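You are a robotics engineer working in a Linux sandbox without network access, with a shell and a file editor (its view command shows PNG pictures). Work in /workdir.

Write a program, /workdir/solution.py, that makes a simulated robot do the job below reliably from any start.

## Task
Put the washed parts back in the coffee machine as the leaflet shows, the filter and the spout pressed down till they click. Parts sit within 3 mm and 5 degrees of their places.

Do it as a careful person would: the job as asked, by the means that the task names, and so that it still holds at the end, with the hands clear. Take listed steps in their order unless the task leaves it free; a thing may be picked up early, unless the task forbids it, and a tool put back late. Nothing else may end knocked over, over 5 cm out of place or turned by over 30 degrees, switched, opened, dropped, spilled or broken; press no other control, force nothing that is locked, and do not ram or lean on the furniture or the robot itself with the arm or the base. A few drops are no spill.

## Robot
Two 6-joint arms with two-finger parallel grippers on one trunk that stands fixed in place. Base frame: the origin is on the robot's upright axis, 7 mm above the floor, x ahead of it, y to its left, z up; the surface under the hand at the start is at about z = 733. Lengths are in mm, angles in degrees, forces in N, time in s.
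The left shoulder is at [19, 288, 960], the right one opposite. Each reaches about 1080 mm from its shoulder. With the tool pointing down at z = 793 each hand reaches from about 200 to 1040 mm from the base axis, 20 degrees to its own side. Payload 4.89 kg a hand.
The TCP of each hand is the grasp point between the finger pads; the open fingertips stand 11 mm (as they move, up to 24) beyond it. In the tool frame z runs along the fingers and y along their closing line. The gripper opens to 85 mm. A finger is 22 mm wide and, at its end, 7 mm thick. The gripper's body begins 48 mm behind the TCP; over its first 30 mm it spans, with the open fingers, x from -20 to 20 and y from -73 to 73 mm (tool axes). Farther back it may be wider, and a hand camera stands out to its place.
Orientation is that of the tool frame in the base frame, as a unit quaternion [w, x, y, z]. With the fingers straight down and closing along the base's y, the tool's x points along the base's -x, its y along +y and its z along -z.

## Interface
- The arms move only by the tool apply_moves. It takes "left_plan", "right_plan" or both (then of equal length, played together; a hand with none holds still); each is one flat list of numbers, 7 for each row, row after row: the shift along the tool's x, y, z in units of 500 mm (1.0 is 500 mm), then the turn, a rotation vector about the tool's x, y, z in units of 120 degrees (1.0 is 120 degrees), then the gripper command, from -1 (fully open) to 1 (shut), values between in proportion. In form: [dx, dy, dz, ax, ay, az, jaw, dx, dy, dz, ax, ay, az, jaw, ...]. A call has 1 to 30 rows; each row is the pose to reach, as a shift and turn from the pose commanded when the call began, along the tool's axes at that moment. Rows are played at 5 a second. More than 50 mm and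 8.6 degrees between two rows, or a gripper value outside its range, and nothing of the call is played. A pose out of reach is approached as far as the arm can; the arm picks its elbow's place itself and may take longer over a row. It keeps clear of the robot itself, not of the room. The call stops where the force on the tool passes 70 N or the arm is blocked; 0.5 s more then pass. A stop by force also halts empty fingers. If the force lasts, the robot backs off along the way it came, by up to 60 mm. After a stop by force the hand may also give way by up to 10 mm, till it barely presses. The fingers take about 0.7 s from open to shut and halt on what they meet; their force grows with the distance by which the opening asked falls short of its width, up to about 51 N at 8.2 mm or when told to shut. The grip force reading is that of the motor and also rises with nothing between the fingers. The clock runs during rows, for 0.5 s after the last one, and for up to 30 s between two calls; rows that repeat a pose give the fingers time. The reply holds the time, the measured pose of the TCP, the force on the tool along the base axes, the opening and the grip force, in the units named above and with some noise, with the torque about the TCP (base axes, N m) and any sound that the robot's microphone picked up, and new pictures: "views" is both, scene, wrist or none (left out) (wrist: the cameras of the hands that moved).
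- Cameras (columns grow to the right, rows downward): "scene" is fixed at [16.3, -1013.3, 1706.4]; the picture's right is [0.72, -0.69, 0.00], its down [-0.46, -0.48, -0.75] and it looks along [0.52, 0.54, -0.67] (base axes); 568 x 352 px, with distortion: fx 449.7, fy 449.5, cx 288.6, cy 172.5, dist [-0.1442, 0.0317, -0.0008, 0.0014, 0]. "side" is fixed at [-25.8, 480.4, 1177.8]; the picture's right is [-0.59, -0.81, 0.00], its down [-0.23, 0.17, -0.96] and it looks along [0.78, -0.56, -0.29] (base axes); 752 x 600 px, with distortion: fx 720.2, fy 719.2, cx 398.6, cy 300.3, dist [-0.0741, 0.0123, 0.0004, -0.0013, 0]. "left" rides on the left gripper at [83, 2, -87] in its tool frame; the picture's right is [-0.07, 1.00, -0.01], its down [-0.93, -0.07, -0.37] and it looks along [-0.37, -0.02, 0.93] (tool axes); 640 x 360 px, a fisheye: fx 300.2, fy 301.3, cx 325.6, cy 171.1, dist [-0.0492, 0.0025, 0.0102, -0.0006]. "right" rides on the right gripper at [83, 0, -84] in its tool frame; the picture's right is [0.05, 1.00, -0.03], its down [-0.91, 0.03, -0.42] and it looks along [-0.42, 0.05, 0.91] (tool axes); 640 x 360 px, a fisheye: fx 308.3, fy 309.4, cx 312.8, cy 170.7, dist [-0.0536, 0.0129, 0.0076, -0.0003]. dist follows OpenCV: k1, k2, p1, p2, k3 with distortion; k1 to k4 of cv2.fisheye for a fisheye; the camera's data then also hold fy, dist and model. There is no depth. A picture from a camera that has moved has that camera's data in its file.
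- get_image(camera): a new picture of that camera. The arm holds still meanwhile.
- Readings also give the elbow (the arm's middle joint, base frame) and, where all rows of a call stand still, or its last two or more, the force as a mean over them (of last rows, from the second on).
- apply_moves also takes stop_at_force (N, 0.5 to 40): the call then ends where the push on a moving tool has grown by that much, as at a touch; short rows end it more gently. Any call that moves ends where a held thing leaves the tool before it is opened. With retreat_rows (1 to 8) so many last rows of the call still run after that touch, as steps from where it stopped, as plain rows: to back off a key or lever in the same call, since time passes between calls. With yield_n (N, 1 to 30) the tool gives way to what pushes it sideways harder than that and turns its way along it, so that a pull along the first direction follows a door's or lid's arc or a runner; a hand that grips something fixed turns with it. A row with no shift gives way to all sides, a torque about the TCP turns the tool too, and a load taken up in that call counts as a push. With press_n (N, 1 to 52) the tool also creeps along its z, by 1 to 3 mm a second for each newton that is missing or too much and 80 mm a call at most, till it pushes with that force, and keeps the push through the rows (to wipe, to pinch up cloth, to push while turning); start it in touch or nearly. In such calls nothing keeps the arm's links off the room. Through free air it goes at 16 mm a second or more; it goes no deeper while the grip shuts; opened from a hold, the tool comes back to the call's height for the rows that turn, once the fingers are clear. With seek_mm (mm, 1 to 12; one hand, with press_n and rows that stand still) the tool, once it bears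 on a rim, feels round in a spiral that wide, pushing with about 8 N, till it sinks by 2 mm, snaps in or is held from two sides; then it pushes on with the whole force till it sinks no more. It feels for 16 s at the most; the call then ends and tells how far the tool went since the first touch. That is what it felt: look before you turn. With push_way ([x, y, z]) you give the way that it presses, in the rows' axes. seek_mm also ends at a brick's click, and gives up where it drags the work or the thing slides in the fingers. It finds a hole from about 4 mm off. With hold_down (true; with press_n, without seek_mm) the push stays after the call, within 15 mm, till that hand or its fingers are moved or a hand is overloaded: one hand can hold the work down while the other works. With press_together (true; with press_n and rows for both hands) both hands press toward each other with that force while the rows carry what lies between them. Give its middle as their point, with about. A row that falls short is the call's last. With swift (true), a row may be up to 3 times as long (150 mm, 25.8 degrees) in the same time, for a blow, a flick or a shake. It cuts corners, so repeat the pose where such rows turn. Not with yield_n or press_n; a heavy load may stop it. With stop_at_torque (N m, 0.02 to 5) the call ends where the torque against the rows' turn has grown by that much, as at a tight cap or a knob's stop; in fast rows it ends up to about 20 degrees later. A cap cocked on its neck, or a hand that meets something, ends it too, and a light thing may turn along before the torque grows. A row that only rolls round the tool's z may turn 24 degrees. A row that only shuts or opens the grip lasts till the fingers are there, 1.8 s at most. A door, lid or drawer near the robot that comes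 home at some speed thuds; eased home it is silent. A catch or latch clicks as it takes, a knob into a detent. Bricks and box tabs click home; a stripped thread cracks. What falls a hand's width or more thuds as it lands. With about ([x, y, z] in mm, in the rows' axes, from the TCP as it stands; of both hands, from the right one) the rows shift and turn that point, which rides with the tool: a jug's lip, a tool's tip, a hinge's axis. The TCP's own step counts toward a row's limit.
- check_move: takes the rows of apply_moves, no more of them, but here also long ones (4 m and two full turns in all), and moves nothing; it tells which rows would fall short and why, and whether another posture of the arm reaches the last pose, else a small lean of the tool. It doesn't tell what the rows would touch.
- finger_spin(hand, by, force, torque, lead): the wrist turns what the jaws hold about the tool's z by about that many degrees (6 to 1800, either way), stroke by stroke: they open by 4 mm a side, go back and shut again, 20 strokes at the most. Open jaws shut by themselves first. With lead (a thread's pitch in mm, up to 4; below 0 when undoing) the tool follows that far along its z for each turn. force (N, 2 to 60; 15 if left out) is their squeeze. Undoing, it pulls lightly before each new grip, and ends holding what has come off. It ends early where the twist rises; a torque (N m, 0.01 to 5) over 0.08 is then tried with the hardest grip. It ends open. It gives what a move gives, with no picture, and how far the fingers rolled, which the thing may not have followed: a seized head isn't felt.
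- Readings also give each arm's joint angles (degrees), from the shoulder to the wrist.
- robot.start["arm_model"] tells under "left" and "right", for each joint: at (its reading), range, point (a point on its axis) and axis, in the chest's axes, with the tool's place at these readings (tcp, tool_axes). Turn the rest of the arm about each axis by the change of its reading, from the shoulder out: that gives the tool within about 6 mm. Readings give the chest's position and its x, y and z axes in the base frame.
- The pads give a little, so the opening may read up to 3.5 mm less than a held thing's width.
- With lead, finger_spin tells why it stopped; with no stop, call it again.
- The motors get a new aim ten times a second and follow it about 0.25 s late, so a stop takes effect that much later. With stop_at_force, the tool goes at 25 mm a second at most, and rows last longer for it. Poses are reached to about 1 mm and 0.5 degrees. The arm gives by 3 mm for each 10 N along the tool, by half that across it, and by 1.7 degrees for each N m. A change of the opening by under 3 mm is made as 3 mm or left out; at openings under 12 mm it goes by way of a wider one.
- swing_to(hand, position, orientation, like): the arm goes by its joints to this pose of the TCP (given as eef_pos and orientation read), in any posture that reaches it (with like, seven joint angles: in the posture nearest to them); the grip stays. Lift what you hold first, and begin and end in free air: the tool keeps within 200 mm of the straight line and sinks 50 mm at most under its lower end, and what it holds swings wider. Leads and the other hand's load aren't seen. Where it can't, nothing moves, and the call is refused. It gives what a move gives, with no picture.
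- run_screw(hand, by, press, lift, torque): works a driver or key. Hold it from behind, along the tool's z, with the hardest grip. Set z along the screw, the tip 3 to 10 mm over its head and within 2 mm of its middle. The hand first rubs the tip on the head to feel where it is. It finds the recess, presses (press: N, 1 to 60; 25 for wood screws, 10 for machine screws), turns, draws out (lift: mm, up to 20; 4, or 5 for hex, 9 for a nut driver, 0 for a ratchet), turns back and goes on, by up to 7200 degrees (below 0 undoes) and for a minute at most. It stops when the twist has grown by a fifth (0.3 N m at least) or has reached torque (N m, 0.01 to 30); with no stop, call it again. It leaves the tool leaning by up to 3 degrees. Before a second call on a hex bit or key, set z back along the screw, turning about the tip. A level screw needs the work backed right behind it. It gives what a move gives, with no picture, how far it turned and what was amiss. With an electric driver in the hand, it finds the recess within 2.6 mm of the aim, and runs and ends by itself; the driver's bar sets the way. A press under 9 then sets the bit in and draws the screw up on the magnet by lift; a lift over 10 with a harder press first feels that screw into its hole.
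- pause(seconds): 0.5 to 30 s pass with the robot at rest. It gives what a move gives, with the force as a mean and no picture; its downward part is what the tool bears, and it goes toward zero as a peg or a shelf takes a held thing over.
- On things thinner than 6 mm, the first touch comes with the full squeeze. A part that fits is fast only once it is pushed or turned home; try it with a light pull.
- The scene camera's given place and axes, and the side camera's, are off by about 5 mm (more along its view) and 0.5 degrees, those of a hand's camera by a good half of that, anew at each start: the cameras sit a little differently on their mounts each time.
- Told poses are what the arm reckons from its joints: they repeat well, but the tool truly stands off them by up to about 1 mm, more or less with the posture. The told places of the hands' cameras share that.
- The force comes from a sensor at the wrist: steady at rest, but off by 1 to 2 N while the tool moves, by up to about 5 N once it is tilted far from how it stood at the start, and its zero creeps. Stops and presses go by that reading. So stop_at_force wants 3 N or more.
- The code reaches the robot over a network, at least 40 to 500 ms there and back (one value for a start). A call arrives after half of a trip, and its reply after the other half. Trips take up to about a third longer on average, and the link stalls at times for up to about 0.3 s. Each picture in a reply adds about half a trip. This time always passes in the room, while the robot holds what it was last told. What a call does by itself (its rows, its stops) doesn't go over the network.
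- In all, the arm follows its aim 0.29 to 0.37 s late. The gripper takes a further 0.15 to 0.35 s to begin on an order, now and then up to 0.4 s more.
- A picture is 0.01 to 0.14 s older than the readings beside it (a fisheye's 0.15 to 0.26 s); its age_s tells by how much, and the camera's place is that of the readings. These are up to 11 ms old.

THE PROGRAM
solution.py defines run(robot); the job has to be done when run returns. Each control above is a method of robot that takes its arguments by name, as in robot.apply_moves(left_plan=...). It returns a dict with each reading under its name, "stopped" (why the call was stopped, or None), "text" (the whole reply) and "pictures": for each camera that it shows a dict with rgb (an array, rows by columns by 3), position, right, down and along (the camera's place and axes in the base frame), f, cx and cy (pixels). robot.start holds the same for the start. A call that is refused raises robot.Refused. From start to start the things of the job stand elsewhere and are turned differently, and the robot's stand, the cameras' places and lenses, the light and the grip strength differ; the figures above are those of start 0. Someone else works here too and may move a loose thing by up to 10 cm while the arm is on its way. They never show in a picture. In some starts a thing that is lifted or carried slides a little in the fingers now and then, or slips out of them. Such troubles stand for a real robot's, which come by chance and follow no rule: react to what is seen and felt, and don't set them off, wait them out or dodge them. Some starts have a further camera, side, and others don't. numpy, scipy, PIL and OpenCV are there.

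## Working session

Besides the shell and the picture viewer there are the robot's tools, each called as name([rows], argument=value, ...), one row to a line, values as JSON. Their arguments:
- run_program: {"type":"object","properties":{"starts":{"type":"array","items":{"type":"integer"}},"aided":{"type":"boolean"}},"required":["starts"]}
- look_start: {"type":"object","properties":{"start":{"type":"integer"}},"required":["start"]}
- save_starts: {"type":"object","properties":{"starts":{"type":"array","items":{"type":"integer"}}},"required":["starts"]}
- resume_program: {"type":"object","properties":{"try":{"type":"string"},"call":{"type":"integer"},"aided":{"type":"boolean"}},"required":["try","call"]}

Start 0 reads:
time: 0.0
left_eef_pos: [545.5, 128.7, 1055.3]
left_orientation: [0.0, 0.0, 1.0, 0.0]
left_contact_force: [0.0, 0.0, 0.0]
left_moment: [0.0, 0.0, 0.0]
left_grip_width: 85.3
left_grip_force: 0.0
left_joint angles: [17.3, 9.1, 0.0, 93.1, 102.1, 90.0, 17.3]
left_elbow: [122.0, 393.1, 1380.2]
right_eef_pos: [608.2, -326.0, 1130.1]
right_orientation: [0.0, 0.0, 1.0, 0.0]
right_contact_force: [0.0, 0.0, 0.0]
right_moment: [0.0, 0.0, 0.0]
right_grip_width: 85.3
right_grip_force: 0.0
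right_joint angles: [-4.2, 6.5, 0.0, 85.0, 91.5, 90.0, -4.2]
right_elbow: [107.9, -416.9, 1382.0]
chest position: [0.0, -0.1, 960.1]
chest axes: [[1.0, 0.0, 0.0], [0.0, 1.0, 0.0], [0.0, 0.0, 1.0]]
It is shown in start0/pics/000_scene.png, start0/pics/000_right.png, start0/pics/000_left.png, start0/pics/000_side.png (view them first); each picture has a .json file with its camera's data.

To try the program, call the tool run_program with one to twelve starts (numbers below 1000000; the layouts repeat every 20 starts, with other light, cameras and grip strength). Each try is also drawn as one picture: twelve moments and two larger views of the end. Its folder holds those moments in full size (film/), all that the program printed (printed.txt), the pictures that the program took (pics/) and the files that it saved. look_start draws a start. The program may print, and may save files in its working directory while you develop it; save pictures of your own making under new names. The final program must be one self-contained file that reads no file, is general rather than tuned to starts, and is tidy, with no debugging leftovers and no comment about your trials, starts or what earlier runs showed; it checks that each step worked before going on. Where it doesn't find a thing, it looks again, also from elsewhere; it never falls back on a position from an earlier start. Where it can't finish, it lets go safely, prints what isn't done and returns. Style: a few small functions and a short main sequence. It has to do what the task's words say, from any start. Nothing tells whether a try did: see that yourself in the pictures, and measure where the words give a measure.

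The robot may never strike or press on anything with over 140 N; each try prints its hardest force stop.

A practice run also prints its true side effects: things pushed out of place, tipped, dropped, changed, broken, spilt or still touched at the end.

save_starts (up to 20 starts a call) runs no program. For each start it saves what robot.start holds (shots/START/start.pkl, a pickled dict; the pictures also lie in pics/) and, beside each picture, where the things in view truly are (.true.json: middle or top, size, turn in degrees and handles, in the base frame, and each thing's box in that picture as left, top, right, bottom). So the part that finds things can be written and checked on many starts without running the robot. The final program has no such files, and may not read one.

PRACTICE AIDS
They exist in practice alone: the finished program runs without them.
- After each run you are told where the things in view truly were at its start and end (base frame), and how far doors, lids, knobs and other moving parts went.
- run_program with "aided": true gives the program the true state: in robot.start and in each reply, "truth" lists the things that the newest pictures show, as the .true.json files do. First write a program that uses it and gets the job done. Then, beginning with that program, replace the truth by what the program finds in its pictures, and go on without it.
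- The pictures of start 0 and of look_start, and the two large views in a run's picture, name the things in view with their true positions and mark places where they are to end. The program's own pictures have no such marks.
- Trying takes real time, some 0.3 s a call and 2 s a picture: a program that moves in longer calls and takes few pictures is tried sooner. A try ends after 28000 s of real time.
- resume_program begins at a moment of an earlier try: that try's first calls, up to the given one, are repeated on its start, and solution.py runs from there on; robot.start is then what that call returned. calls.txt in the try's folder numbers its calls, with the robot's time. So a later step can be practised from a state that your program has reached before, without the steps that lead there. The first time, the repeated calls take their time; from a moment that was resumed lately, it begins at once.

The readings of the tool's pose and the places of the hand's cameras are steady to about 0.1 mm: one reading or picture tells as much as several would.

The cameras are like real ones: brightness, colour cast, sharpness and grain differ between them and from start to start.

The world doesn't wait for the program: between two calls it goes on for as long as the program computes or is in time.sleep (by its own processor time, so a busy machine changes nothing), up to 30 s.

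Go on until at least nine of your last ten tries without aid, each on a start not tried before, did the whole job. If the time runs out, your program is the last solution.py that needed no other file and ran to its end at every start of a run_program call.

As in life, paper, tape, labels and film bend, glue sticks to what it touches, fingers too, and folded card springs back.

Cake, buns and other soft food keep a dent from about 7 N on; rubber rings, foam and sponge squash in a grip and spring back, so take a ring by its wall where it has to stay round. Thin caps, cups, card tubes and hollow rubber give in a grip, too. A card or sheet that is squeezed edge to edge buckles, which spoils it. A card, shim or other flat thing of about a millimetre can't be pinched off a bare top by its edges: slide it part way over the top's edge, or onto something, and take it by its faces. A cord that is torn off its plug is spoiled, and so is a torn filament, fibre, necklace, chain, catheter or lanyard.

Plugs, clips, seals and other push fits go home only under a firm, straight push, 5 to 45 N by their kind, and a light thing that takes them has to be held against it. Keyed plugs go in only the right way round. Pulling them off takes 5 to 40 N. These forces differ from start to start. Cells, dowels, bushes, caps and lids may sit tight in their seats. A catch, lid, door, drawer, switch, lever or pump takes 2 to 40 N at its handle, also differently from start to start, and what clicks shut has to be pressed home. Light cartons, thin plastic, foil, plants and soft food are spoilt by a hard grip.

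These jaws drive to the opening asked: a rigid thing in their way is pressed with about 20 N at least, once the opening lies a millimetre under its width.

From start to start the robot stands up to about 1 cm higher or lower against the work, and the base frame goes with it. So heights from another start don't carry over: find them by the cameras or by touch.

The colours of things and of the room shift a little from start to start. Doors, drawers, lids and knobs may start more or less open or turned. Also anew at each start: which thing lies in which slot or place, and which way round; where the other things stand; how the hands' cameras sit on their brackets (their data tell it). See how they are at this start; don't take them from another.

```bash
cd /workdir && ls -laR . | head -60 && cat start0/pics/*.json && nproc && python3 -c "import cv2,scipy,numpy;print(cv2.__version__,scipy.__version__,numpy.__version__)"
```

```text
.:
total 16
drwxr-xr-x  4 agent agent 4096 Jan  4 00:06 .
drwxr-xr-x 22 root  root  4096 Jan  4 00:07 ..
drwxr-xr-x  2 agent agent 4096 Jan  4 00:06 pics
drwxr-xr-x  3 agent agent 4096 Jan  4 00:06 start0

./pics:
total 8
drwxr-xr-x 2 agent agent 4096 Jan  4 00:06 .
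drwxr-xr-x 4 agent agent 4096 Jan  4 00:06 ..

./start0:
total 12
drwxr-xr-x 3 agent agent 4096 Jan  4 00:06 .
drwxr-xr-x 4 agent agent 4096 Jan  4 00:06 ..
drwxr-xr-x 2 agent agent 4096 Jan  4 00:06 pics

./start0/pics:
total 1532
drwxr-xr-x 2 agent agent   4096 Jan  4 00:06 .
drwxr-xr-x 3 agent agent   4096 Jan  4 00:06 ..
-rw-r--r-- 1 agent agent    274 Jan  1  1970 000_left.json
-rw-r--r-- 1 agent agent 335381 Jan  1  1970 000_left.png
-rw-r--r-- 1 agent agent    273 Jan  1  1970 000_right.json
-rw-r--r-- 1 agent agent 318090 Jan  1  1970 000_right.png
-rw-r--r-- 1 agent agent    276 Jan  1  1970 000_scene.json
-rw-r--r-- 1 agent agent 333618 Jan  1  1970 000_scene.png
-rw-r--r-- 1 agent agent    274 Jan  1  1970 000_side.json
-rw-r--r-- 1 agent agent 549239 Jan  1  1970 000_side.png
{"position": [464.0, 130.6, 1142.2], "right": [0.0714, 0.9975, 0.0075], "down": [0.9264, -0.0691, 0.3703], "along": [0.3698, -0.0196, -0.9289], "f": 300.2, "cx": 325.6, "cy": 171.1, "fy": 301.3, "dist": [-0.0492, 0.0025, 0.0102, -0.0006], "model": "fisheye", "age_s": 0.233}{"position": [524.2, -326.6, 1213.8], "right": [-0.0527, 0.998, 0.0346], "down": [0.9054, 0.0332, 0.4231], "along": [0.4212, 0.0537, -0.9054], "f": 308.3, "cx": 312.8, "cy": 170.7, "fy": 309.4, "dist": [-0.0536, 0.0129, 0.0076, -0.0003], "model": "fisheye", "age_s": 0.166}{"position": [16.3, -1013.3, 1706.4], "right": [0.7193, -0.6947, 0.0], "down": [-0.4628, -0.4792, -0.7457], "along": [0.5181, 0.5364, -0.6662], "f": 449.7, "cx": 288.6, "cy": 172.5, "fy": 449.5, "dist": [-0.1442, 0.0317, -0.0008, 0.0014, 0], "model": "radial", "age_s": 0.105}{"position": [-25.8, 480.4, 1177.8], "right": [-0.5865, -0.81, 0.0], "down": [-0.2345, 0.1698, -0.9572], "along": [0.7753, -0.5614, -0.2895], "f": 720.2, "cx": 398.6, "cy": 300.3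, "fy": 719.2, "dist": [-0.0741, 0.0123, 0.0004, -0.0013, 0], "model": "radial", "age_s": 0.126}2
4.12.0 1.16.1 2.3.5
```

View /workdir/start0/pics/000_scene.png

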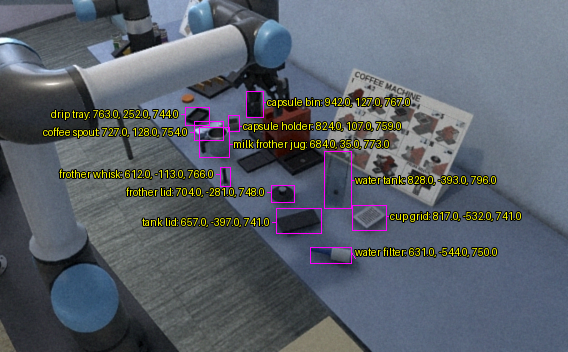

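View /workdir/start0/pics/000_right.png

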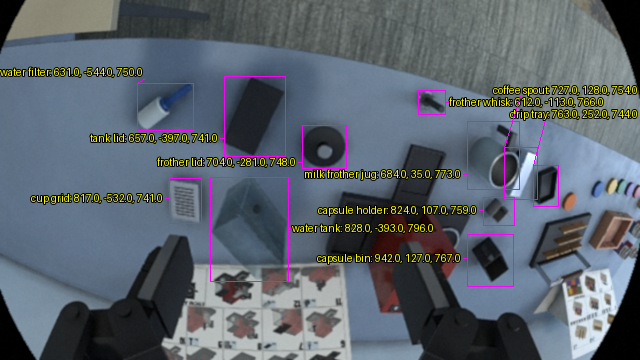

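View /workdir/start0/pics/000_left.png

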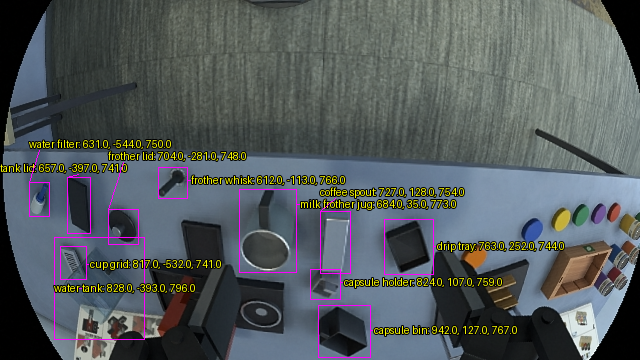

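View /workdir/start0/pics/000_side.png

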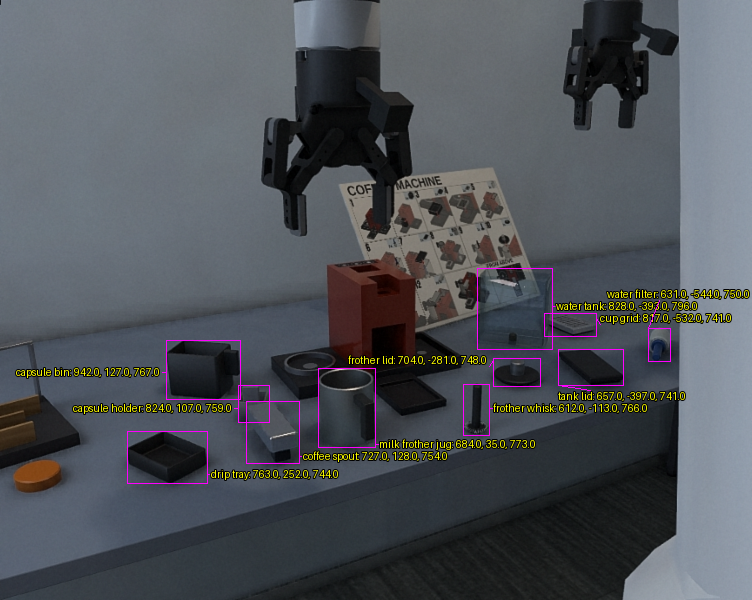

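save_starts(starts=[0,1,2,3,4,5,6,7,8,9,10,11,12,13,14,15,16,17,18,19])

```text
shots/0: start.pkl, pics/000_scene.true.json, pics/000_right.true.json, pics/000_left.true.json, pics/000_side.true.json
shots/1: start.pkl, pics/000_scene.true.json, pics/000_right.true.json, pics/000_left.true.json, pics/000_side.true.json
shots/2: start.pkl, pics/000_scene.true.json, pics/000_right.true.json, pics/000_left.true.json, pics/000_side.true.json
shots/3: start.pkl, pics/000_scene.true.json, pics/000_right.true.json, pics/000_left.true.json, pics/000_side.true.json
shots/4: start.pkl, pics/000_scene.true.json, pics/000_right.true.json, pics/000_left.true.json, pics/000_side.true.json
shots/5: start.pkl, pics/000_scene.true.json, pics/000_right.true.json, pics/000_left.true.json, pics/000_side.true.json
shots/6: start.pkl, pics/000_scene.true.json, pics/000_right.true.json, pics/000_left.true.json, pics/000_side.true.json
shots/7: start.pkl, pics/000_scene.true.json, pics/000_right.true.json, pics/000_left.true.json, pics/000_side.true.json
shots/8: start.pkl, pics/000_scene.true.json, pics/000_right.true.json, pics/000_left.true.json, pics/000_side.true.json
shots/9: start.pkl, pics/000_scene.true.json, pics/000_right.true.json, pics/000_left.true.json, pics/000_side.true.json
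shots/10: start.pkl, pics/000_scene.true.json, pics/000_right.true.json, pics/000_left.true.json, pics/000_side.true.json
shots/11: start.pkl, pics/000_scene.true.json, pics/000_right.true.json, pics/000_left.true.json, pics/000_side.true.json
shots/12: start.pkl, pics/000_scene.true.json, pics/000_right.true.json, pics/000_left.true.json, pics/000_side.true.json
shots/13: start.pkl, pics/000_scene.true.json, pics/000_right.true.json, pics/000_left.true.json, pics/000_side.true.json
shots/14: start.pkl, pics/000_scene.true.json, pics/000_right.true.json, pics/000_left.true.json, pics/000_side.true.json
shots/15: start.pkl, pics/000_scene.true.json, pics/000_right.true.json, pics/000_left.true.json, pics/000_side.true.json
shots/16: start.pkl, pics/000_scene.true.json, pics/000_right.true.json, pics/000_left.true.json, pics/000_side.true.json
shots/17: start.pkl, pics/000_scene.true.json, pics/000_right.true.json, pics/000_left.true.json, pics/000_side.true.json
shots/18: start.pkl, pics/000_scene.true.json, pics/000_right.true.json, pics/000_left.true.json, pics/000_side.true.json
shots/19: start.pkl, pics/000_scene.true.json, pics/000_right.true.json, pics/000_left.true.json, pics/000_side.true.json
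```

look_start(start=1)

```text
time: 0.0
left_eef_pos: [653.8, 384.6, 1085.3]
left_orientation: [0.0, 0.001, 1.0, 0.0]
left_contact_force: [0.0, 0.0, 0.0]
left_moment: [0.0, 0.0, 0.0]
left_grip_width: 85.0
left_grip_force: 0.1
left_joint angles: [-9.6, 12.3, 0.0, 84.8, 97.1, 90.0, -9.7]
left_elbow: [150.0, 428.0, 1375.0]
right_eef_pos: [521.9, -203.9, 1102.7]
right_orientation: [0.0, 0.0, 1.0, 0.0]
right_contact_force: [0.0, 0.0, 0.0]
right_moment: [0.0, 0.0, 0.0]
right_grip_width: 85.0
right_grip_force: 0.0
right_joint angles: [9.9, 0.3, 0.0, 95.6, 95.9, 90.0, 9.9]
right_elbow: [60.9, -412.9, 1384.9]
chest position: [0.1, -0.0, 959.9]
chest axes: [[1.0, -0.0002, 0.0], [0.0002, 1.0, 0.0], [0.0, 0.0, 1.0]]
pictures: runs/002_start1/pics/000_scene.png, runs/002_start1/pics/000_right.png, runs/002_start1/pics/000_left.png, runs/002_start1/pics/000_side.png
```

```bash
cd /workdir && ls shots/0 shots/0/pics && python3 -c "
import json,pickle
for c in ['scene']:
    d=json.load(open(f'shots/0/pics/000_{c}.true.json'))
    print(json.dumps(d)[:6000])
s=pickle.load(open('shots/0/start.pkl','rb'))
for k,v in s.items():
    if k!='pictures': print(k,v)
print({k:(v if k!='rgb' else v.shape) for k,v in s['pictures']['left'].items()})
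"; pip list 2>/dev/null; free -g; which gcc g++ cc clang
```

```text
shots/0:
pics
start.pkl

shots/0/pics:
000_left.json
000_left.png
000_left.true.json
000_right.json
000_right.png
000_right.true.json
000_scene.json
000_scene.png
000_scene.true.json
000_side.json
000_side.png
000_side.true.json
{"time_s": 0.0, "things": [{"name": "capsule bin", "centre": [942.0, 127.0, 767.0], "size": [55.0, 101.0, 68.0], "yaw": -46.0, "tilt": 0, "foot_top_z": [733.0, 801.0], "box": [246, 91, 263, 117]}, {"name": "drip tray", "centre": [763.0, 252.0, 744.0], "size": [58.0, 82.0, 22.0], "yaw": -70.0, "tilt": 0, "foot_top_z": [733.0, 755.0], "box": [185, 107, 209, 125]}, {"name": "cup grid", "centre": [817.0, -532.0, 741.0], "size": [58.0, 82.0, 15.0], "yaw": 84.0, "tilt": 0, "foot_top_z": [733.0, 748.0], "box": [352, 205, 386, 230]}, {"name": "water tank", "centre": [828.0, -393.0, 796.0], "size": [58.0, 118.0, 125.0], "yaw": -56.0, "tilt": 0, "foot_top_z": [733.0, 858.0], "box": [324, 151, 351, 208]}, {"name": "tank lid", "centre": [657.0, -397.0, 741.0], "size": [58.0, 118.0, 15.0], "yaw": 66.0, "tilt": 0, "foot_top_z": [733.0, 748.0], "box": [276, 208, 321, 233]}, {"name": "milk frother jug", "centre": [684.0, 35.0, 773.0], "size": [103.0, 70.0, 80.0], "yaw": -7.0, "tilt": 0, "foot_top_z": [733.0, 813.0], "box": [199, 127, 229, 157]}, {"name": "frother whisk", "centre": [612.0, -113.0, 766.0], "size": [33.0, 33.0, 66.0], "yaw": -9.0, "tilt": 0, "foot_top_z": [733.0, 799.0], "box": [220, 167, 230, 186]}, {"name": "frother lid", "centre": [704.0, -281.0, 748.0], "size": [72.0, 72.0, 30.0], "yaw": 121.0, "tilt": 0, "foot_top_z": [733.0, 763.0], "box": [271, 185, 294, 202]}, {"name": "capsule holder", "centre": [824.0, 107.0, 759.0], "size": [38.0, 38.0, 52.0], "yaw": 56.0, "tilt": 0, "foot_top_z":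 [733.0, 785.0], "box": [228, 115, 239, 131]}, {"name": "water filter", "centre": [631.0, -544.0, 750.0], "size": [34.0, 34.0, 108.0], "yaw": 121.0, "tilt": 90, "foot_top_z": [733.0, 767.0], "box": [310, 247, 351, 263]}, {"name": "coffee spout", "centre": [727.0, 128.0, 754.0], "size": [36.0, 101.0, 42.0], "yaw": 82.0, "tilt": 0, "foot_top_z": [733.0, 775.0], "box": [194, 121, 223, 140]}]}
stopped None
text time: 0.0
left_eef_pos: [545.5, 128.7, 1055.3]
left_orientation: [0.0, 0.0, 1.0, 0.0]
left_contact_force: [0.0, 0.0, 0.0]
left_moment: [0.0, 0.0, 0.0]
left_grip_width: 85.3
left_grip_force: 0.0
left_joint angles: [17.3, 9.1, 0.0, 93.1, 102.1, 90.0, 17.3]
left_elbow: [122.0, 393.1, 1380.2]
right_eef_pos: [608.2, -326.0, 1130.1]
right_orientation: [0.0, 0.0, 1.0, 0.0]
right_contact_force: [0.0, 0.0, 0.0]
right_moment: [0.0, 0.0, 0.0]
right_grip_width: 85.3
right_grip_force: 0.0
right_joint angles: [-4.2, 6.5, 0.0, 85.0, 91.5, 90.0, -4.2]
right_elbow: [107.9, -416.9, 1382.0]
chest position: [0.0, -0.1, 960.1]
chest axes: [[1.0, 0.0, 0.0], [0.0, 1.0, 0.0], [0.0, 0.0, 1.0]]
time 0.0
left_eef_pos [545.5, 128.7, 1055.3]
left_orientation [0.0, 0.0, 1.0, 0.0]
left_contact_force [0.0, 0.0, 0.0]
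left_moment [0.0, 0.0, 0.0]
left_grip_width 85.3
left_grip_force 0.0
left_joint angles [17.3, 9.1, 0.0, 93.1, 102.1, 90.0, 17.3]
left_elbow [122.0, 393.1, 1380.2]
right_eef_pos [608.2, -326.0, 1130.1]
right_orientation [0.0, 0.0, 1.0, 0.0]
right_contact_force [0.0, 0.0, 0.0]
right_moment [0.0, 0.0, 0.0]
right_grip_width 85.3
right_grip_force 0.0
right_joint angles [-4.2, 6.5, 0.0, 85.0, 91.5, 90.0, -4.2]
right_elbow [107.9, -416.9, 1382.0]
chest position [0.0, -0.1, 960.1]
chest axes [[1.0, 0.0, 0.0], [0.0, 1.0, 0.0], [0.0, 0.0, 1.0]]
arm_model {'left': {'at': [17.26, 9.06, 0.0, 93.08, 102.14, 89.99, 17.28], 'range': [[-170.0, 170.0], [-95.0, 112.0], [0.0, 0.0], [2.0, 164.0], [-66.0, 273.0], [-170.0, 170.0], [-175.0, 175.0]], 'point': [[60.0, 420.0, 0.0], [19.1, 288.2, 0.0], [19.1, 288.2, 0.0], [121.9, 393.4, 419.7], [487.8, 279.7, 337.2], [450.1, 158.4, 337.2], [545.6, 128.7, 237.2]], 'axis': [[0.0, 0.0, -1.0], [0.2968, 0.955, 0.0], [0.0, 0.0, 0.0], [0.2968, 0.955, 0.0], [-0.2968, -0.955, 0.0], [0.955, -0.2968, 0.0], [0.0001, 0.0002, 1.0]], 'slides': [False, False, False, False, False, False, False], 'tcp': [545.6, 128.7, 95.2], 'tool_axes': [[-1.0, -0.0003, 0.0001], [-0.0003, 1.0, -0.0002], [-0.0001, -0.0002, -1.0]]}, 'right': {'at': [-4.22, 6.46, 0.0, 85.05, 91.51, 89.99, -4.23], 'range': [[-170.0, 170.0], [-95.0, 112.0], [0.0, 0.0], [2.0, 164.0], [-66.0, 273.0], [-170.0, 170.0], [-175.0, 175.0]], 'point': [[60.0, -420.0, 0.0], [70.2, -282.4, 0.0], [70.2, -282.4, 0.0], [108.2, -416.5, 422.3], [499.0, -445.4, 412.0], [508.4, -318.7, 412.0], [608.1, -326.1, 312.0]], 'axis': [[0.0, 0.0, 1.0], [0.0736, 0.9973, 0.0], [0.0, 0.0, 0.0], [0.0736, 0.9973, 0.0], [-0.0736, -0.9973, 0.0], [-0.9973, 0.0736, 0.0], [0.0, 0.0002, -1.0]], 'slides': [False, False, False, False, False, False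, False], 'tcp': [608.1, -326.0, 169.9], 'tool_axes': [[-1.0, -0.0002, 0.0], [-0.0002, 1.0, 0.0002], [0.0, 0.0002, -1.0]]}}
{'position': array([ 464. ,  130.6, 1142.2]), 'right': array([0.0714, 0.9975, 0.0075]), 'down': array([ 0.9264, -0.0691,  0.3703]), 'along': array([ 0.3698, -0.0196, -0.9289]), 'f': 300.2, 'cx': 325.6, 'cy': 171.1, 'fy': 301.3, 'dist': array([-0.0492,  0.0025,  0.0102, -0.0006]), 'model': 'fisheye', 'age_s': 0.233, 'rgb': (360, 640, 3)}
               total        used        free      shared  buff/cache   available
Mem:               3           0           3           0           0           3
Swap:              0           0           0which: no gcc in (/usr/local/sbin:/usr/local/bin:/usr/sbin:/usr/bin:/sbin:/bin)
which: no g++ in (/usr/local/sbin:/usr/local/bin:/usr/sbin:/usr/bin:/sbin:/bin)
which: no cc in (/usr/local/sbin:/usr/local/bin:/usr/sbin:/usr/bin:/sbin:/bin)
which: no clang in (/usr/local/sbin:/usr/local/bin:/usr/sbin:/usr/bin:/sbin:/bin)
```

View /workdir/runs/002_start1/pics/000_side.png

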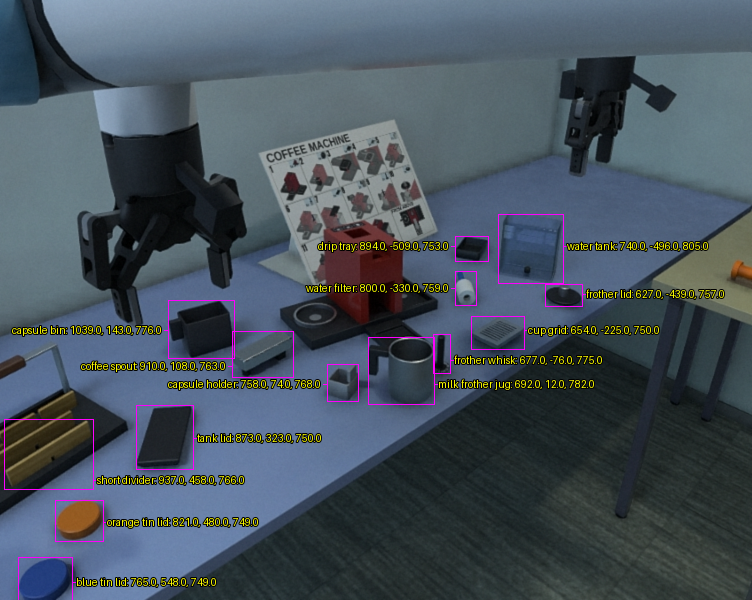

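View /workdir/runs/002_start1/pics/000_scene.png

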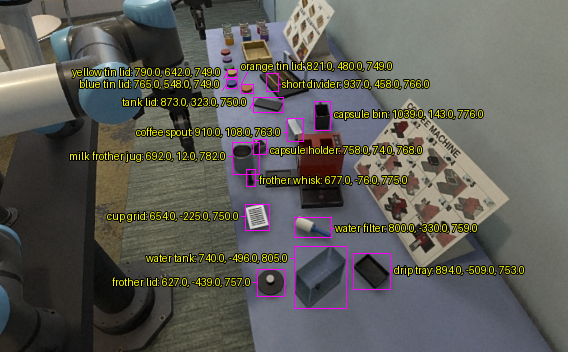

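```bash
cd /workdir && cat > tab.py <<'E'
import json,glob,pickle
for s in range(20):
    th={}
    for f in glob.glob(f'shots/{s}/pics/*.true.json'):
        for t in json.load(open(f))['things']: th[t['name']]=t
    st=pickle.load(open(f'shots/{s}/start.pkl','rb'))
    print('start',s,st['left_eef_pos'],st['right_eef_pos'],list(st['pictures']), st['pictures']['scene']['position'],[p['rgb'].shape[:2] for p in st['pictures'].values()])
    print('   ','; '.join(f"{n} {[int(v) for v in t['centre']]} y{t['yaw']:.0f} t{t['tilt']}" for n,t in sorted(th.items())))
    print('   ',[ (n[:6],[int(v) for v in t['size']]) for n,t in sorted(th.items())] if s<4 else '')
E
python3 tab.py
python3 -c "
from PIL import Image
for nm,cam in (('scene','scene'),('side','side')):
  W=Image.new('RGB',(4*500,5*330))
  for s in range(20):
    im=Image.open(f'shots/{s}/pics/000_{cam}.png').resize((500,330)); W.paste(im,((s%4)*500,(s//4)*330))
  W.save(f'pics/all_{nm}.png')
"
```

```text
start 0 [545.5, 128.7, 1055.3] [608.2, -326.0, 1130.1] ['scene', 'right', 'left', 'side'] [   16.3 -1013.3  1706.4] [(352, 568), (360, 640), (360, 640), (600, 752)]
    capsule bin [942, 127, 767] y-46 t0; capsule holder [824, 107, 759] y56 t0; coffee spout [727, 128, 754] y82 t0; cup grid [817, -532, 741] y84 t0; drip tray [763, 252, 744] y-70 t0; frother lid [704, -281, 748] y121 t0; frother whisk [612, -113, 766] y-9 t0; milk frother jug [684, 35, 773] y-7 t0; tank lid [657, -397, 741] y66 t0; water filter [631, -544, 750] y121 t90; water tank [828, -393, 796] y-56 t0
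    [('capsul', [55, 101, 68]), ('capsul', [38, 38, 52]), ('coffee', [36, 101, 42]), ('cup gr', [58, 82, 15]), ('drip t', [58, 82, 22]), ('frothe', [72, 72, 30]), ('frothe', [33, 33, 66]), ('milk f', [103, 70, 80]), ('tank l', [58, 118, 15]), ('water ', [34, 34, 108]), ('water ', [58, 118, 125])]
start 1 [653.8, 384.6, 1085.3] [521.9, -203.9, 1102.7] ['scene', 'right', 'left', 'side'] [ 548.4 -794.8 1579.8] [(352, 568), (360, 640), (360, 640), (600, 752)]
    blue tin lid [765, 548, 749] y-107 t0; capsule bin [1039, 143, 776] y162 t0; capsule holder [758, 74, 768] y106 t0; coffee spout [910, 108, 763] y178 t0; cup grid [654, -225, 750] y-5 t0; drip tray [894, -509, 753] y-162 t0; frother lid [627, -439, 757] y-50 t0; frother whisk [677, -76, 775] y-169 t0; milk frother jug [692, 12, 782] y-155 t0; orange tin lid [821, 480, 749] y-57 t0; short divider [937, 458, 766] y-83 t0; tank lid [873, 323, 750] y47 t0; water filter [800, -330, 759] y-49 t90; water tank [740, -496, 805] y-72 t0; yellow tin lid [790, 642, 749] y-44 t0
    [('blue t', [52, 52, 14]), ('capsul', [55, 101, 68]), ('capsul', [38, 38, 52]), ('coffee', [36, 101, 42]), ('cup gr', [58, 82, 15]), ('drip t', [58, 82, 22]), ('frothe', [72, 72, 30]), ('frothe', [33, 33, 66]), ('milk f', [103, 70, 80]), ('orange', [52, 52, 14]), ('short ', [119, 5, 38]), ('tank l', [58, 118, 15]), ('water ', [34, 34, 108]), ('water ', [58, 118, 125]), ('yellow', [52, 52, 14])]
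start 2 [701.3, 340.1, 1030.5] [595.3, -308.0, 1131.7] ['scene', 'right', 'left', 'side'] [ 266.2  395.1 1681.1] [(352, 568), (360, 640), (360, 640), (600, 752)]
    blue tin lid [653, 619, 743] y-93 t0; caddy handle [906, 616, 795] y-73 t0; capsule bin [666, 10, 770] y179 t0; capsule holder [679, 338, 762] y147 t0; coffee spout [958, -342, 757] y-161 t0; cup grid [807, -249, 743] y10 t0; drip tray [678, -113, 747] y0 t0; frother lid [954, 340, 751] y154 t0; frother whisk [704, 225, 769] y-114 t0; milk frother jug [787, 303, 776] y164 t0; orange tin lid [664, 540, 743] y-70 t0; short divider [829, 593, 760] y-73 t0; tank lid [959, -193, 743] y70 t0; water filter [694, 416, 753] y-171 t90; water tank [841, -362, 798] y-79 t0
    [('blue t', [52, 52, 14]), ('caddy ', [201, 19, 109]), ('capsul', [55, 101, 68]), ('capsul', [38, 38, 52]), ('coffee', [36, 101, 42]), ('cup gr', [58, 82, 15]), ('drip t', [58, 82, 22]), ('frothe', [72, 72, 30]), ('frothe', [33, 33, 66]), ('milk f', [103, 70, 80]), ('orange', [52, 52, 14]), ('short ', [119, 5, 38]), ('tank l', [58, 118, 15]), ('water ', [34, 34, 108]), ('water ', [58, 118, 125])]
start 3 [429.6, 513.5, 1101.4] [583.3, -433.3, 1070.8] ['scene', 'right', 'left', 'side'] [ 494.7  759.4 2163.4] [(352, 568), (360, 640), (360, 640), (600, 752)]
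    capsule bin [637, -357, 784] y3 t0; capsule holder [848, 187, 776] y-126 t0; coffee machine [820, -248, 831] y-100 t0; coffee spout [844, -37, 771] y78 t0; cup grid [690, -563, 757] y115 t0; drip tray [705, -443, 761] y-20 t0; frother lid [670, -87, 765] y71 t0; frother whisk [1032, -209, 783] y165 t0; milk frother jug [916, 73, 790] y-143 t0; tank lid [843, -494, 757] y-105 t0; water filter [574, -484, 767] y161 t90; water tank [712, -667, 812] y139 t0
    [('capsul', [55, 101, 68]), ('capsul', [38, 38, 52]), ('coffee', [277, 248, 162]), ('coffee', [36, 101, 42]), ('cup gr', [58, 82, 15]), ('drip t', [58, 82, 22]), ('frothe', [72, 72, 30]), ('frothe', [33, 33, 66]), ('milk f', [103, 70, 80]), ('tank l', [58, 118, 15]), ('water ', [34, 34, 108]), ('water ', [58, 118, 125])]
start 4 [667.1, 381.6, 1106.7] [562.3, -202.6, 1132.1] ['scene', 'right', 'left', 'side'] [  398.3 -1030.6  1697.3] [(352, 568), (360, 640), (360, 640), (600, 752)]
    caddy handle [938, 594, 799] y-126 t0; capsule bin [634, 244, 773] y-6 t0; capsule holder [789, 315, 765] y-7 t0; coffee spout [650, 90, 760] y2 t0; cup grid [718, -221, 747] y137 t0; drip tray [777, -328, 750] y-95 t0; frother lid [664, 396, 754] y-61 t0; frother whisk [883, 433, 772] y139 t0; milk frother jug [965, 288, 779] y-35 t0; orange tin lid [694, 572, 746] y-108 t0; tank lid [906, -325, 747] y-135 t0; water filter [664, -86, 756] y80 t90; water tank [872, -196, 802] y-70 t0
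    
start 5 [622.1, 320.6, 1090.7] [549.9, -112.3, 1049.5] ['scene', 'right', 'left', 'side'] [ 573.9 -819.4 1549.5] [(352, 568), (360, 640), (360, 640), (600, 752)]
    blue tin lid [724, 579, 751] y-90 t0; capsule bin [960, 328, 778] y20 t0; capsule holder [730, 350, 770] y-166 t0; coffee machine [851, -30, 825] y-145 t0; coffee spout [712, 213, 765] y55 t0; cup grid [848, 365, 751] y-134 t0; drip tray [725, -258, 755] y147 t0; frother lid [893, -343, 759] y-115 t0; frother whisk [870, 210, 777] y-159 t0; milk frother jug [702, 107, 784] y8 t0; orange tin lid [798, 487, 751] y-84 t0; tank lid [738, -401, 751] y32 t0; water filter [970, -254, 761] y-76 t90; water tank [888, -491, 806] y27 t0
    
start 6 [381.1, -72.3, 1124.9] [475.1, -486.0, 1091.2] ['scene', 'right', 'left', 'side'] [ 795.9  204.8 1789.3] [(352, 568), (360, 640), (360, 640), (600, 752)]
    capsule bin [963, -194, 769] y61 t0; capsule holder [645, -342, 761] y151 t0; coffee machine [718, -498, 816] y-86 t0; coffee spout [922, -360, 756] y-177 t0; cup grid [539, -579, 743] y-158 t0; drip tray [473, -842, 746] y153 t0; frother lid [668, -248, 750] y141 t0; frother whisk [843, -188, 768] y-1 t0; milk frother jug [879, -35, 775] y-22 t0; tank lid [623, -694, 743] y153 t0; water filter [379, -698, 752] y-167 t90; water tank [527, -457, 798] y-32 t0
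    
start 7 [558.0, 199.8, 1053.7] [521.6, -206.7, 1111.9] ['scene', 'right', 'left', 'side'] [ 602.1  420.6 1707.4] [(352, 568), (360, 640), (360, 640), (600, 752)]
    capsule bin [660, 30, 767] y-2 t0; capsule holder [728, 202, 759] y-7 t0; coffee spout [727, 301, 754] y-75 t0; cup grid [878, -513, 741] y-36 t0; drip tray [674, -114, 744] y10 t0; frother lid [803, 183, 748] y-59 t0; frother whisk [841, 303, 766] y-105 t0; milk frother jug [826, -347, 773] y37 t0; tank lid [740, -536, 741] y120 t0; water filter [707, -277, 750] y35 t90; water tank [926, 205, 796] y148 t0
    
start 8 [552.1, 96.1, 1084.5] [565.1, -406.5, 1095.2] ['scene', 'right', 'left', 'side'] [ 567.6  375.4 1732.9] [(352, 568), (360, 640), (360, 640), (600, 752)]
    capsule bin [649, 63, 784] y7 t0; capsule holder [1024, -65, 776] y-123 t0; coffee spout [931, 182, 771] y102 t0; cup grid [823, -479, 757] y72 t0; drip tray [690, -473, 761] y138 t0; frother lid [764, 85, 765] y47 t0; frother whisk [762, 166, 783] y121 t0; milk frother jug [896, 79, 790] y92 t0; tank lid [860, -594, 757] y-52 t0; water filter [656, -355, 767] y-35 t90; water tank [823, -366, 812] y104 t0
    
start 9 [546.4, 127.7, 1095.0] [636.1, -282.1, 1113.4] ['scene', 'right', 'left', 'side'] [ 386.5 -954.4 1444.2] [(352, 568), (360, 640), (360, 640), (600, 752)]
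    capsule bin [1012, 245, 775] y168 t0; capsule holder [769, 232, 767] y75 t0; coffee machine [829, -124, 822] y-92 t0; coffee spout [684, -8, 762] y-125 t0; cup grid [689, -364, 749] y84 t0; drip tray [700, -509, 752] y-76 t0; frother lid [857, 225, 756] y1 t0; frother whisk [629, -80, 774] y174 t0; milk frother jug [694, 91, 781] y-160 t0; tank lid [867, -526, 749] y-70 t0; water filter [864, -435, 758] y-9 t90; water tank [865, -348, 804] y-105 t0
    
start 10 [587.7, 260.7, 1112.4] [591.3, -296.2, 1092.0] ['scene', 'right', 'left', 'side'] [ 547.9 1037.5 1619.7] [(352, 568), (360, 640), (360, 640), (600, 752)]
    capsule bin [953, 271, 784] y-109 t0; capsule holder [642, 219, 776] y17 t0; coffee spout [679, 79, 771] y52 t0; cup grid [930, -323, 757] y94 t0; drip tray [843, 330, 761] y85 t0; frother lid [759, -201, 765] y120 t0; frother whisk [704, 315, 783] y47 t0; milk frother jug [871, 161, 790] y131 t0; orange tin lid [691, 454, 757] y-93 t0; tank lid [802, -345, 757] y174 t0; water filter [640, -227, 767] y59 t90; water tank [741, -514, 812] y18 t0
    
start 11 [510.8, 229.9, 1067.0] [521.6, -205.0, 1150.4] ['scene', 'right', 'left', 'side'] [ 625.3 -751.1 1577.2] [(352, 568), (360, 640), (360, 640), (600, 752)]
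    capsule bin [644, 171, 781] y67 t0; capsule holder [1055, 102, 773] y-4 t0; coffee spout [626, 5, 768] y167 t0; cup grid [802, -436, 755] y-130 t0; drip tray [693, -396, 758] y169 t0; frother lid [684, 282, 762] y-61 t0; frother whisk [815, 219, 780] y-152 t0; milk frother jug [889, -251, 787] y-80 t0; orange tin lid [680, 482, 754] y-63 t0; tank lid [709, -279, 755] y-91 t0; water filter [603, -120, 764] y-150 t90; water tank [875, 314, 810] y-79 t0
    
start 12 [538.2, 156.7, 1091.8] [517.5, -292.7, 1124.0] ['scene', 'right', 'left', 'side'] [ 473.4 -764.5 1698.3] [(352, 568), (360, 640), (360, 640), (600, 752)]
    capsule bin [751, 82, 779] y-94 t0; capsule holder [722, 312, 771] y-179 t0; coffee spout [689, -96, 766] y-10 t0; cup grid [712, -284, 753] y111 t0; drip tray [648, -425, 756] y136 t0; frother lid [780, 236, 760] y-147 t0; frother whisk [914, 286, 778] y10 t0; milk frother jug [842, -610, 785] y-131 t0; tank lid [880, -350, 753] y-54 t0; water filter [782, -363, 762] y104 t90; water tank [926, 108, 808] y96 t0
    
start 13 [602.3, 336.4, 1038.5] [576.1, -214.1, 1121.3] ['scene', 'right', 'left', 'side'] [ 163.6 -687.9 1469.5] [(352, 568), (360, 640), (360, 640), (600, 752)]
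    blue tin lid [790, 593, 738] y-72 t0; capsule bin [714, 210, 765] y85 t0; capsule holder [839, 240, 757] y-41 t0; coffee spout [710, 80, 752] y-81 t0; cup grid [874, -364, 739] y55 t0; drip tray [879, -536, 742] y-60 t0; frother lid [823, 336, 746] y88 t0; frother whisk [738, 355, 764] y-47 t0; milk frother jug [956, 367, 771] y-129 t0; orange tin lid [751, 517, 738] y-112 t0; tank lid [744, -298, 739] y-49 t0; water filter [761, -424, 748] y-173 t90; water tank [932, -265, 794] y-68 t0
    
start 14 [537.9, 157.4, 1116.5] [646.2, -428.0, 1107.1] ['scene', 'right', 'left', 'side'] [ 481.3  446.6 1718.6] [(352, 568), (360, 640), (360, 640), (600, 752)]
    capsule bin [903, 331, 766] y-129 t0; capsule holder [727, 38, 758] y-3 t0; coffee spout [812, 137, 753] y166 t0; cup grid [788, -535, 740] y166 t0; drip tray [783, 235, 743] y96 t0; frother lid [684, -166, 747] y179 t0; frother whisk [696, -29, 765] y-156 t0; milk frother jug [1066, 117, 772] y42 t0; tank lid [711, -305, 740] y-41 t0; water filter [814, -345, 749] y-154 t90; water tank [958, -339, 795] y155 t0
    
start 15 [527.8, 188.3, 1086.1] [573.6, -199.1, 1053.3] ['scene', 'right', 'left', 'side'] [ 943.6  532.6 1686.5] [(352, 568), (360, 640), (360, 640), (600, 752)]
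    capsule bin [880, 111, 766] y170 t0; capsule holder [637, 99, 758] y78 t0; coffee machine [833, -176, 813] y-51 t0; coffee spout [894, 256, 753] y-84 t0; cup grid [642, -231, 739] y-18 t0; drip tray [636, -590, 743] y95 t0; frother lid [712, 88, 747] y175 t0; frother whisk [734, 239, 765] y48 t0; milk frother jug [644, -71, 772] y87 t0; tank lid [731, -388, 739] y100 t0; water filter [575, -414, 749] y-149 t90; water tank [882, -394, 794] y-67 t0
    
start 16 [599.1, 297.7, 1041.2] [643.4, -294.0, 1122.2] ['scene', 'right', 'left', 'side'] [ 602.   565.9 1663.6] [(352, 568), (360, 640), (360, 640), (600, 752)]
    capsule bin [745, 191, 781] y-101 t0; capsule holder [760, 299, 773] y-110 t0; coffee spout [701, 35, 768] y-176 t0; cup grid [890, 237, 754] y58 t0; drip tray [730, -271, 758] y76 t0; frother lid [969, -408, 762] y148 t0; frother whisk [873, 152, 780] y-69 t0; milk frother jug [857, -355, 787] y-93 t0; orange tin lid [801, 452, 754] y-115 t0; tank lid [825, -552, 754] y99 t0; water filter [670, -402, 764] y-115 t90; water tank [1018, 270, 809] y-45 t0
    
start 17 [579.7, 181.2, 1055.0] [528.2, -187.4, 1118.7] ['scene', 'right', 'left', 'side'] [ 569.1 -877.5 1456.8] [(352, 568), (360, 640), (360, 640), (600, 752)]
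    capsule bin [652, -28, 768] y-67 t0; capsule holder [722, 328, 760] y-112 t0; coffee spout [769, 173, 755] y-36 t0; cup grid [653, -300, 741] y-35 t0; drip tray [788, -342, 745] y-157 t0; frother lid [868, 398, 749] y175 t0; frother whisk [769, 294, 767] y-127 t0; milk frother jug [1051, 128, 774] y169 t0; tank lid [899, -443, 741] y81 t0; water filter [813, -255, 751] y-175 t90; water tank [940, -312, 796] y85 t0
    
start 18 [542.9, 138.6, 1065.7] [487.4, -277.1, 1111.9] ['scene', 'right', 'left', 'side'] [ 505.2 -919.4 1412. ] [(352, 568), (360, 640), (360, 640), (600, 752)]
    capsule bin [688, -20, 768] y-68 t0; capsule holder [993, 109, 760] y169 t0; coffee spout [699, 140, 755] y62 t0; cup grid [655, -143, 742] y14 t0; drip tray [715, -351, 745] y-5 t0; frother lid [905, 70, 749] y-111 t0; frother whisk [866, 214, 767] y73 t0; milk frother jug [708, 282, 774] y-87 t0; tank lid [668, -480, 742] y102 t0; water filter [915, -516, 751] y-100 t90; water tank [888, -374, 797] y-119 t0
    
start 19 [641.8, 293.7, 1086.2] [498.7, -255.8, 1089.6] ['scene', 'right', 'left', 'side'] [ 411.9 -967.7 1893.8] [(352, 568), (360, 640), (360, 640), (600, 752)]
    blue tin lid [681, 541, 756] y-92 t0; capsule bin [702, 76, 783] y-78 t0; capsule holder [794, 359, 775] y-54 t0; coffee spout [732, -433, 770] y27 t0; cup grid [866, 251, 756] y-146 t0; drip tray [717, -245, 760] y-86 t0; frother lid [665, -163, 764] y-74 t0; frother whisk [636, -69, 782] y-44 t0; milk frother jug [849, -498, 789] y33 t0; orange tin lid [733, 461, 756] y-36 t0; tank lid [906, -376, 756] y103 t0; water filter [691, 197, 766] y-116 t90; water tank [1024, 222, 811] y-126 t0
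    
```

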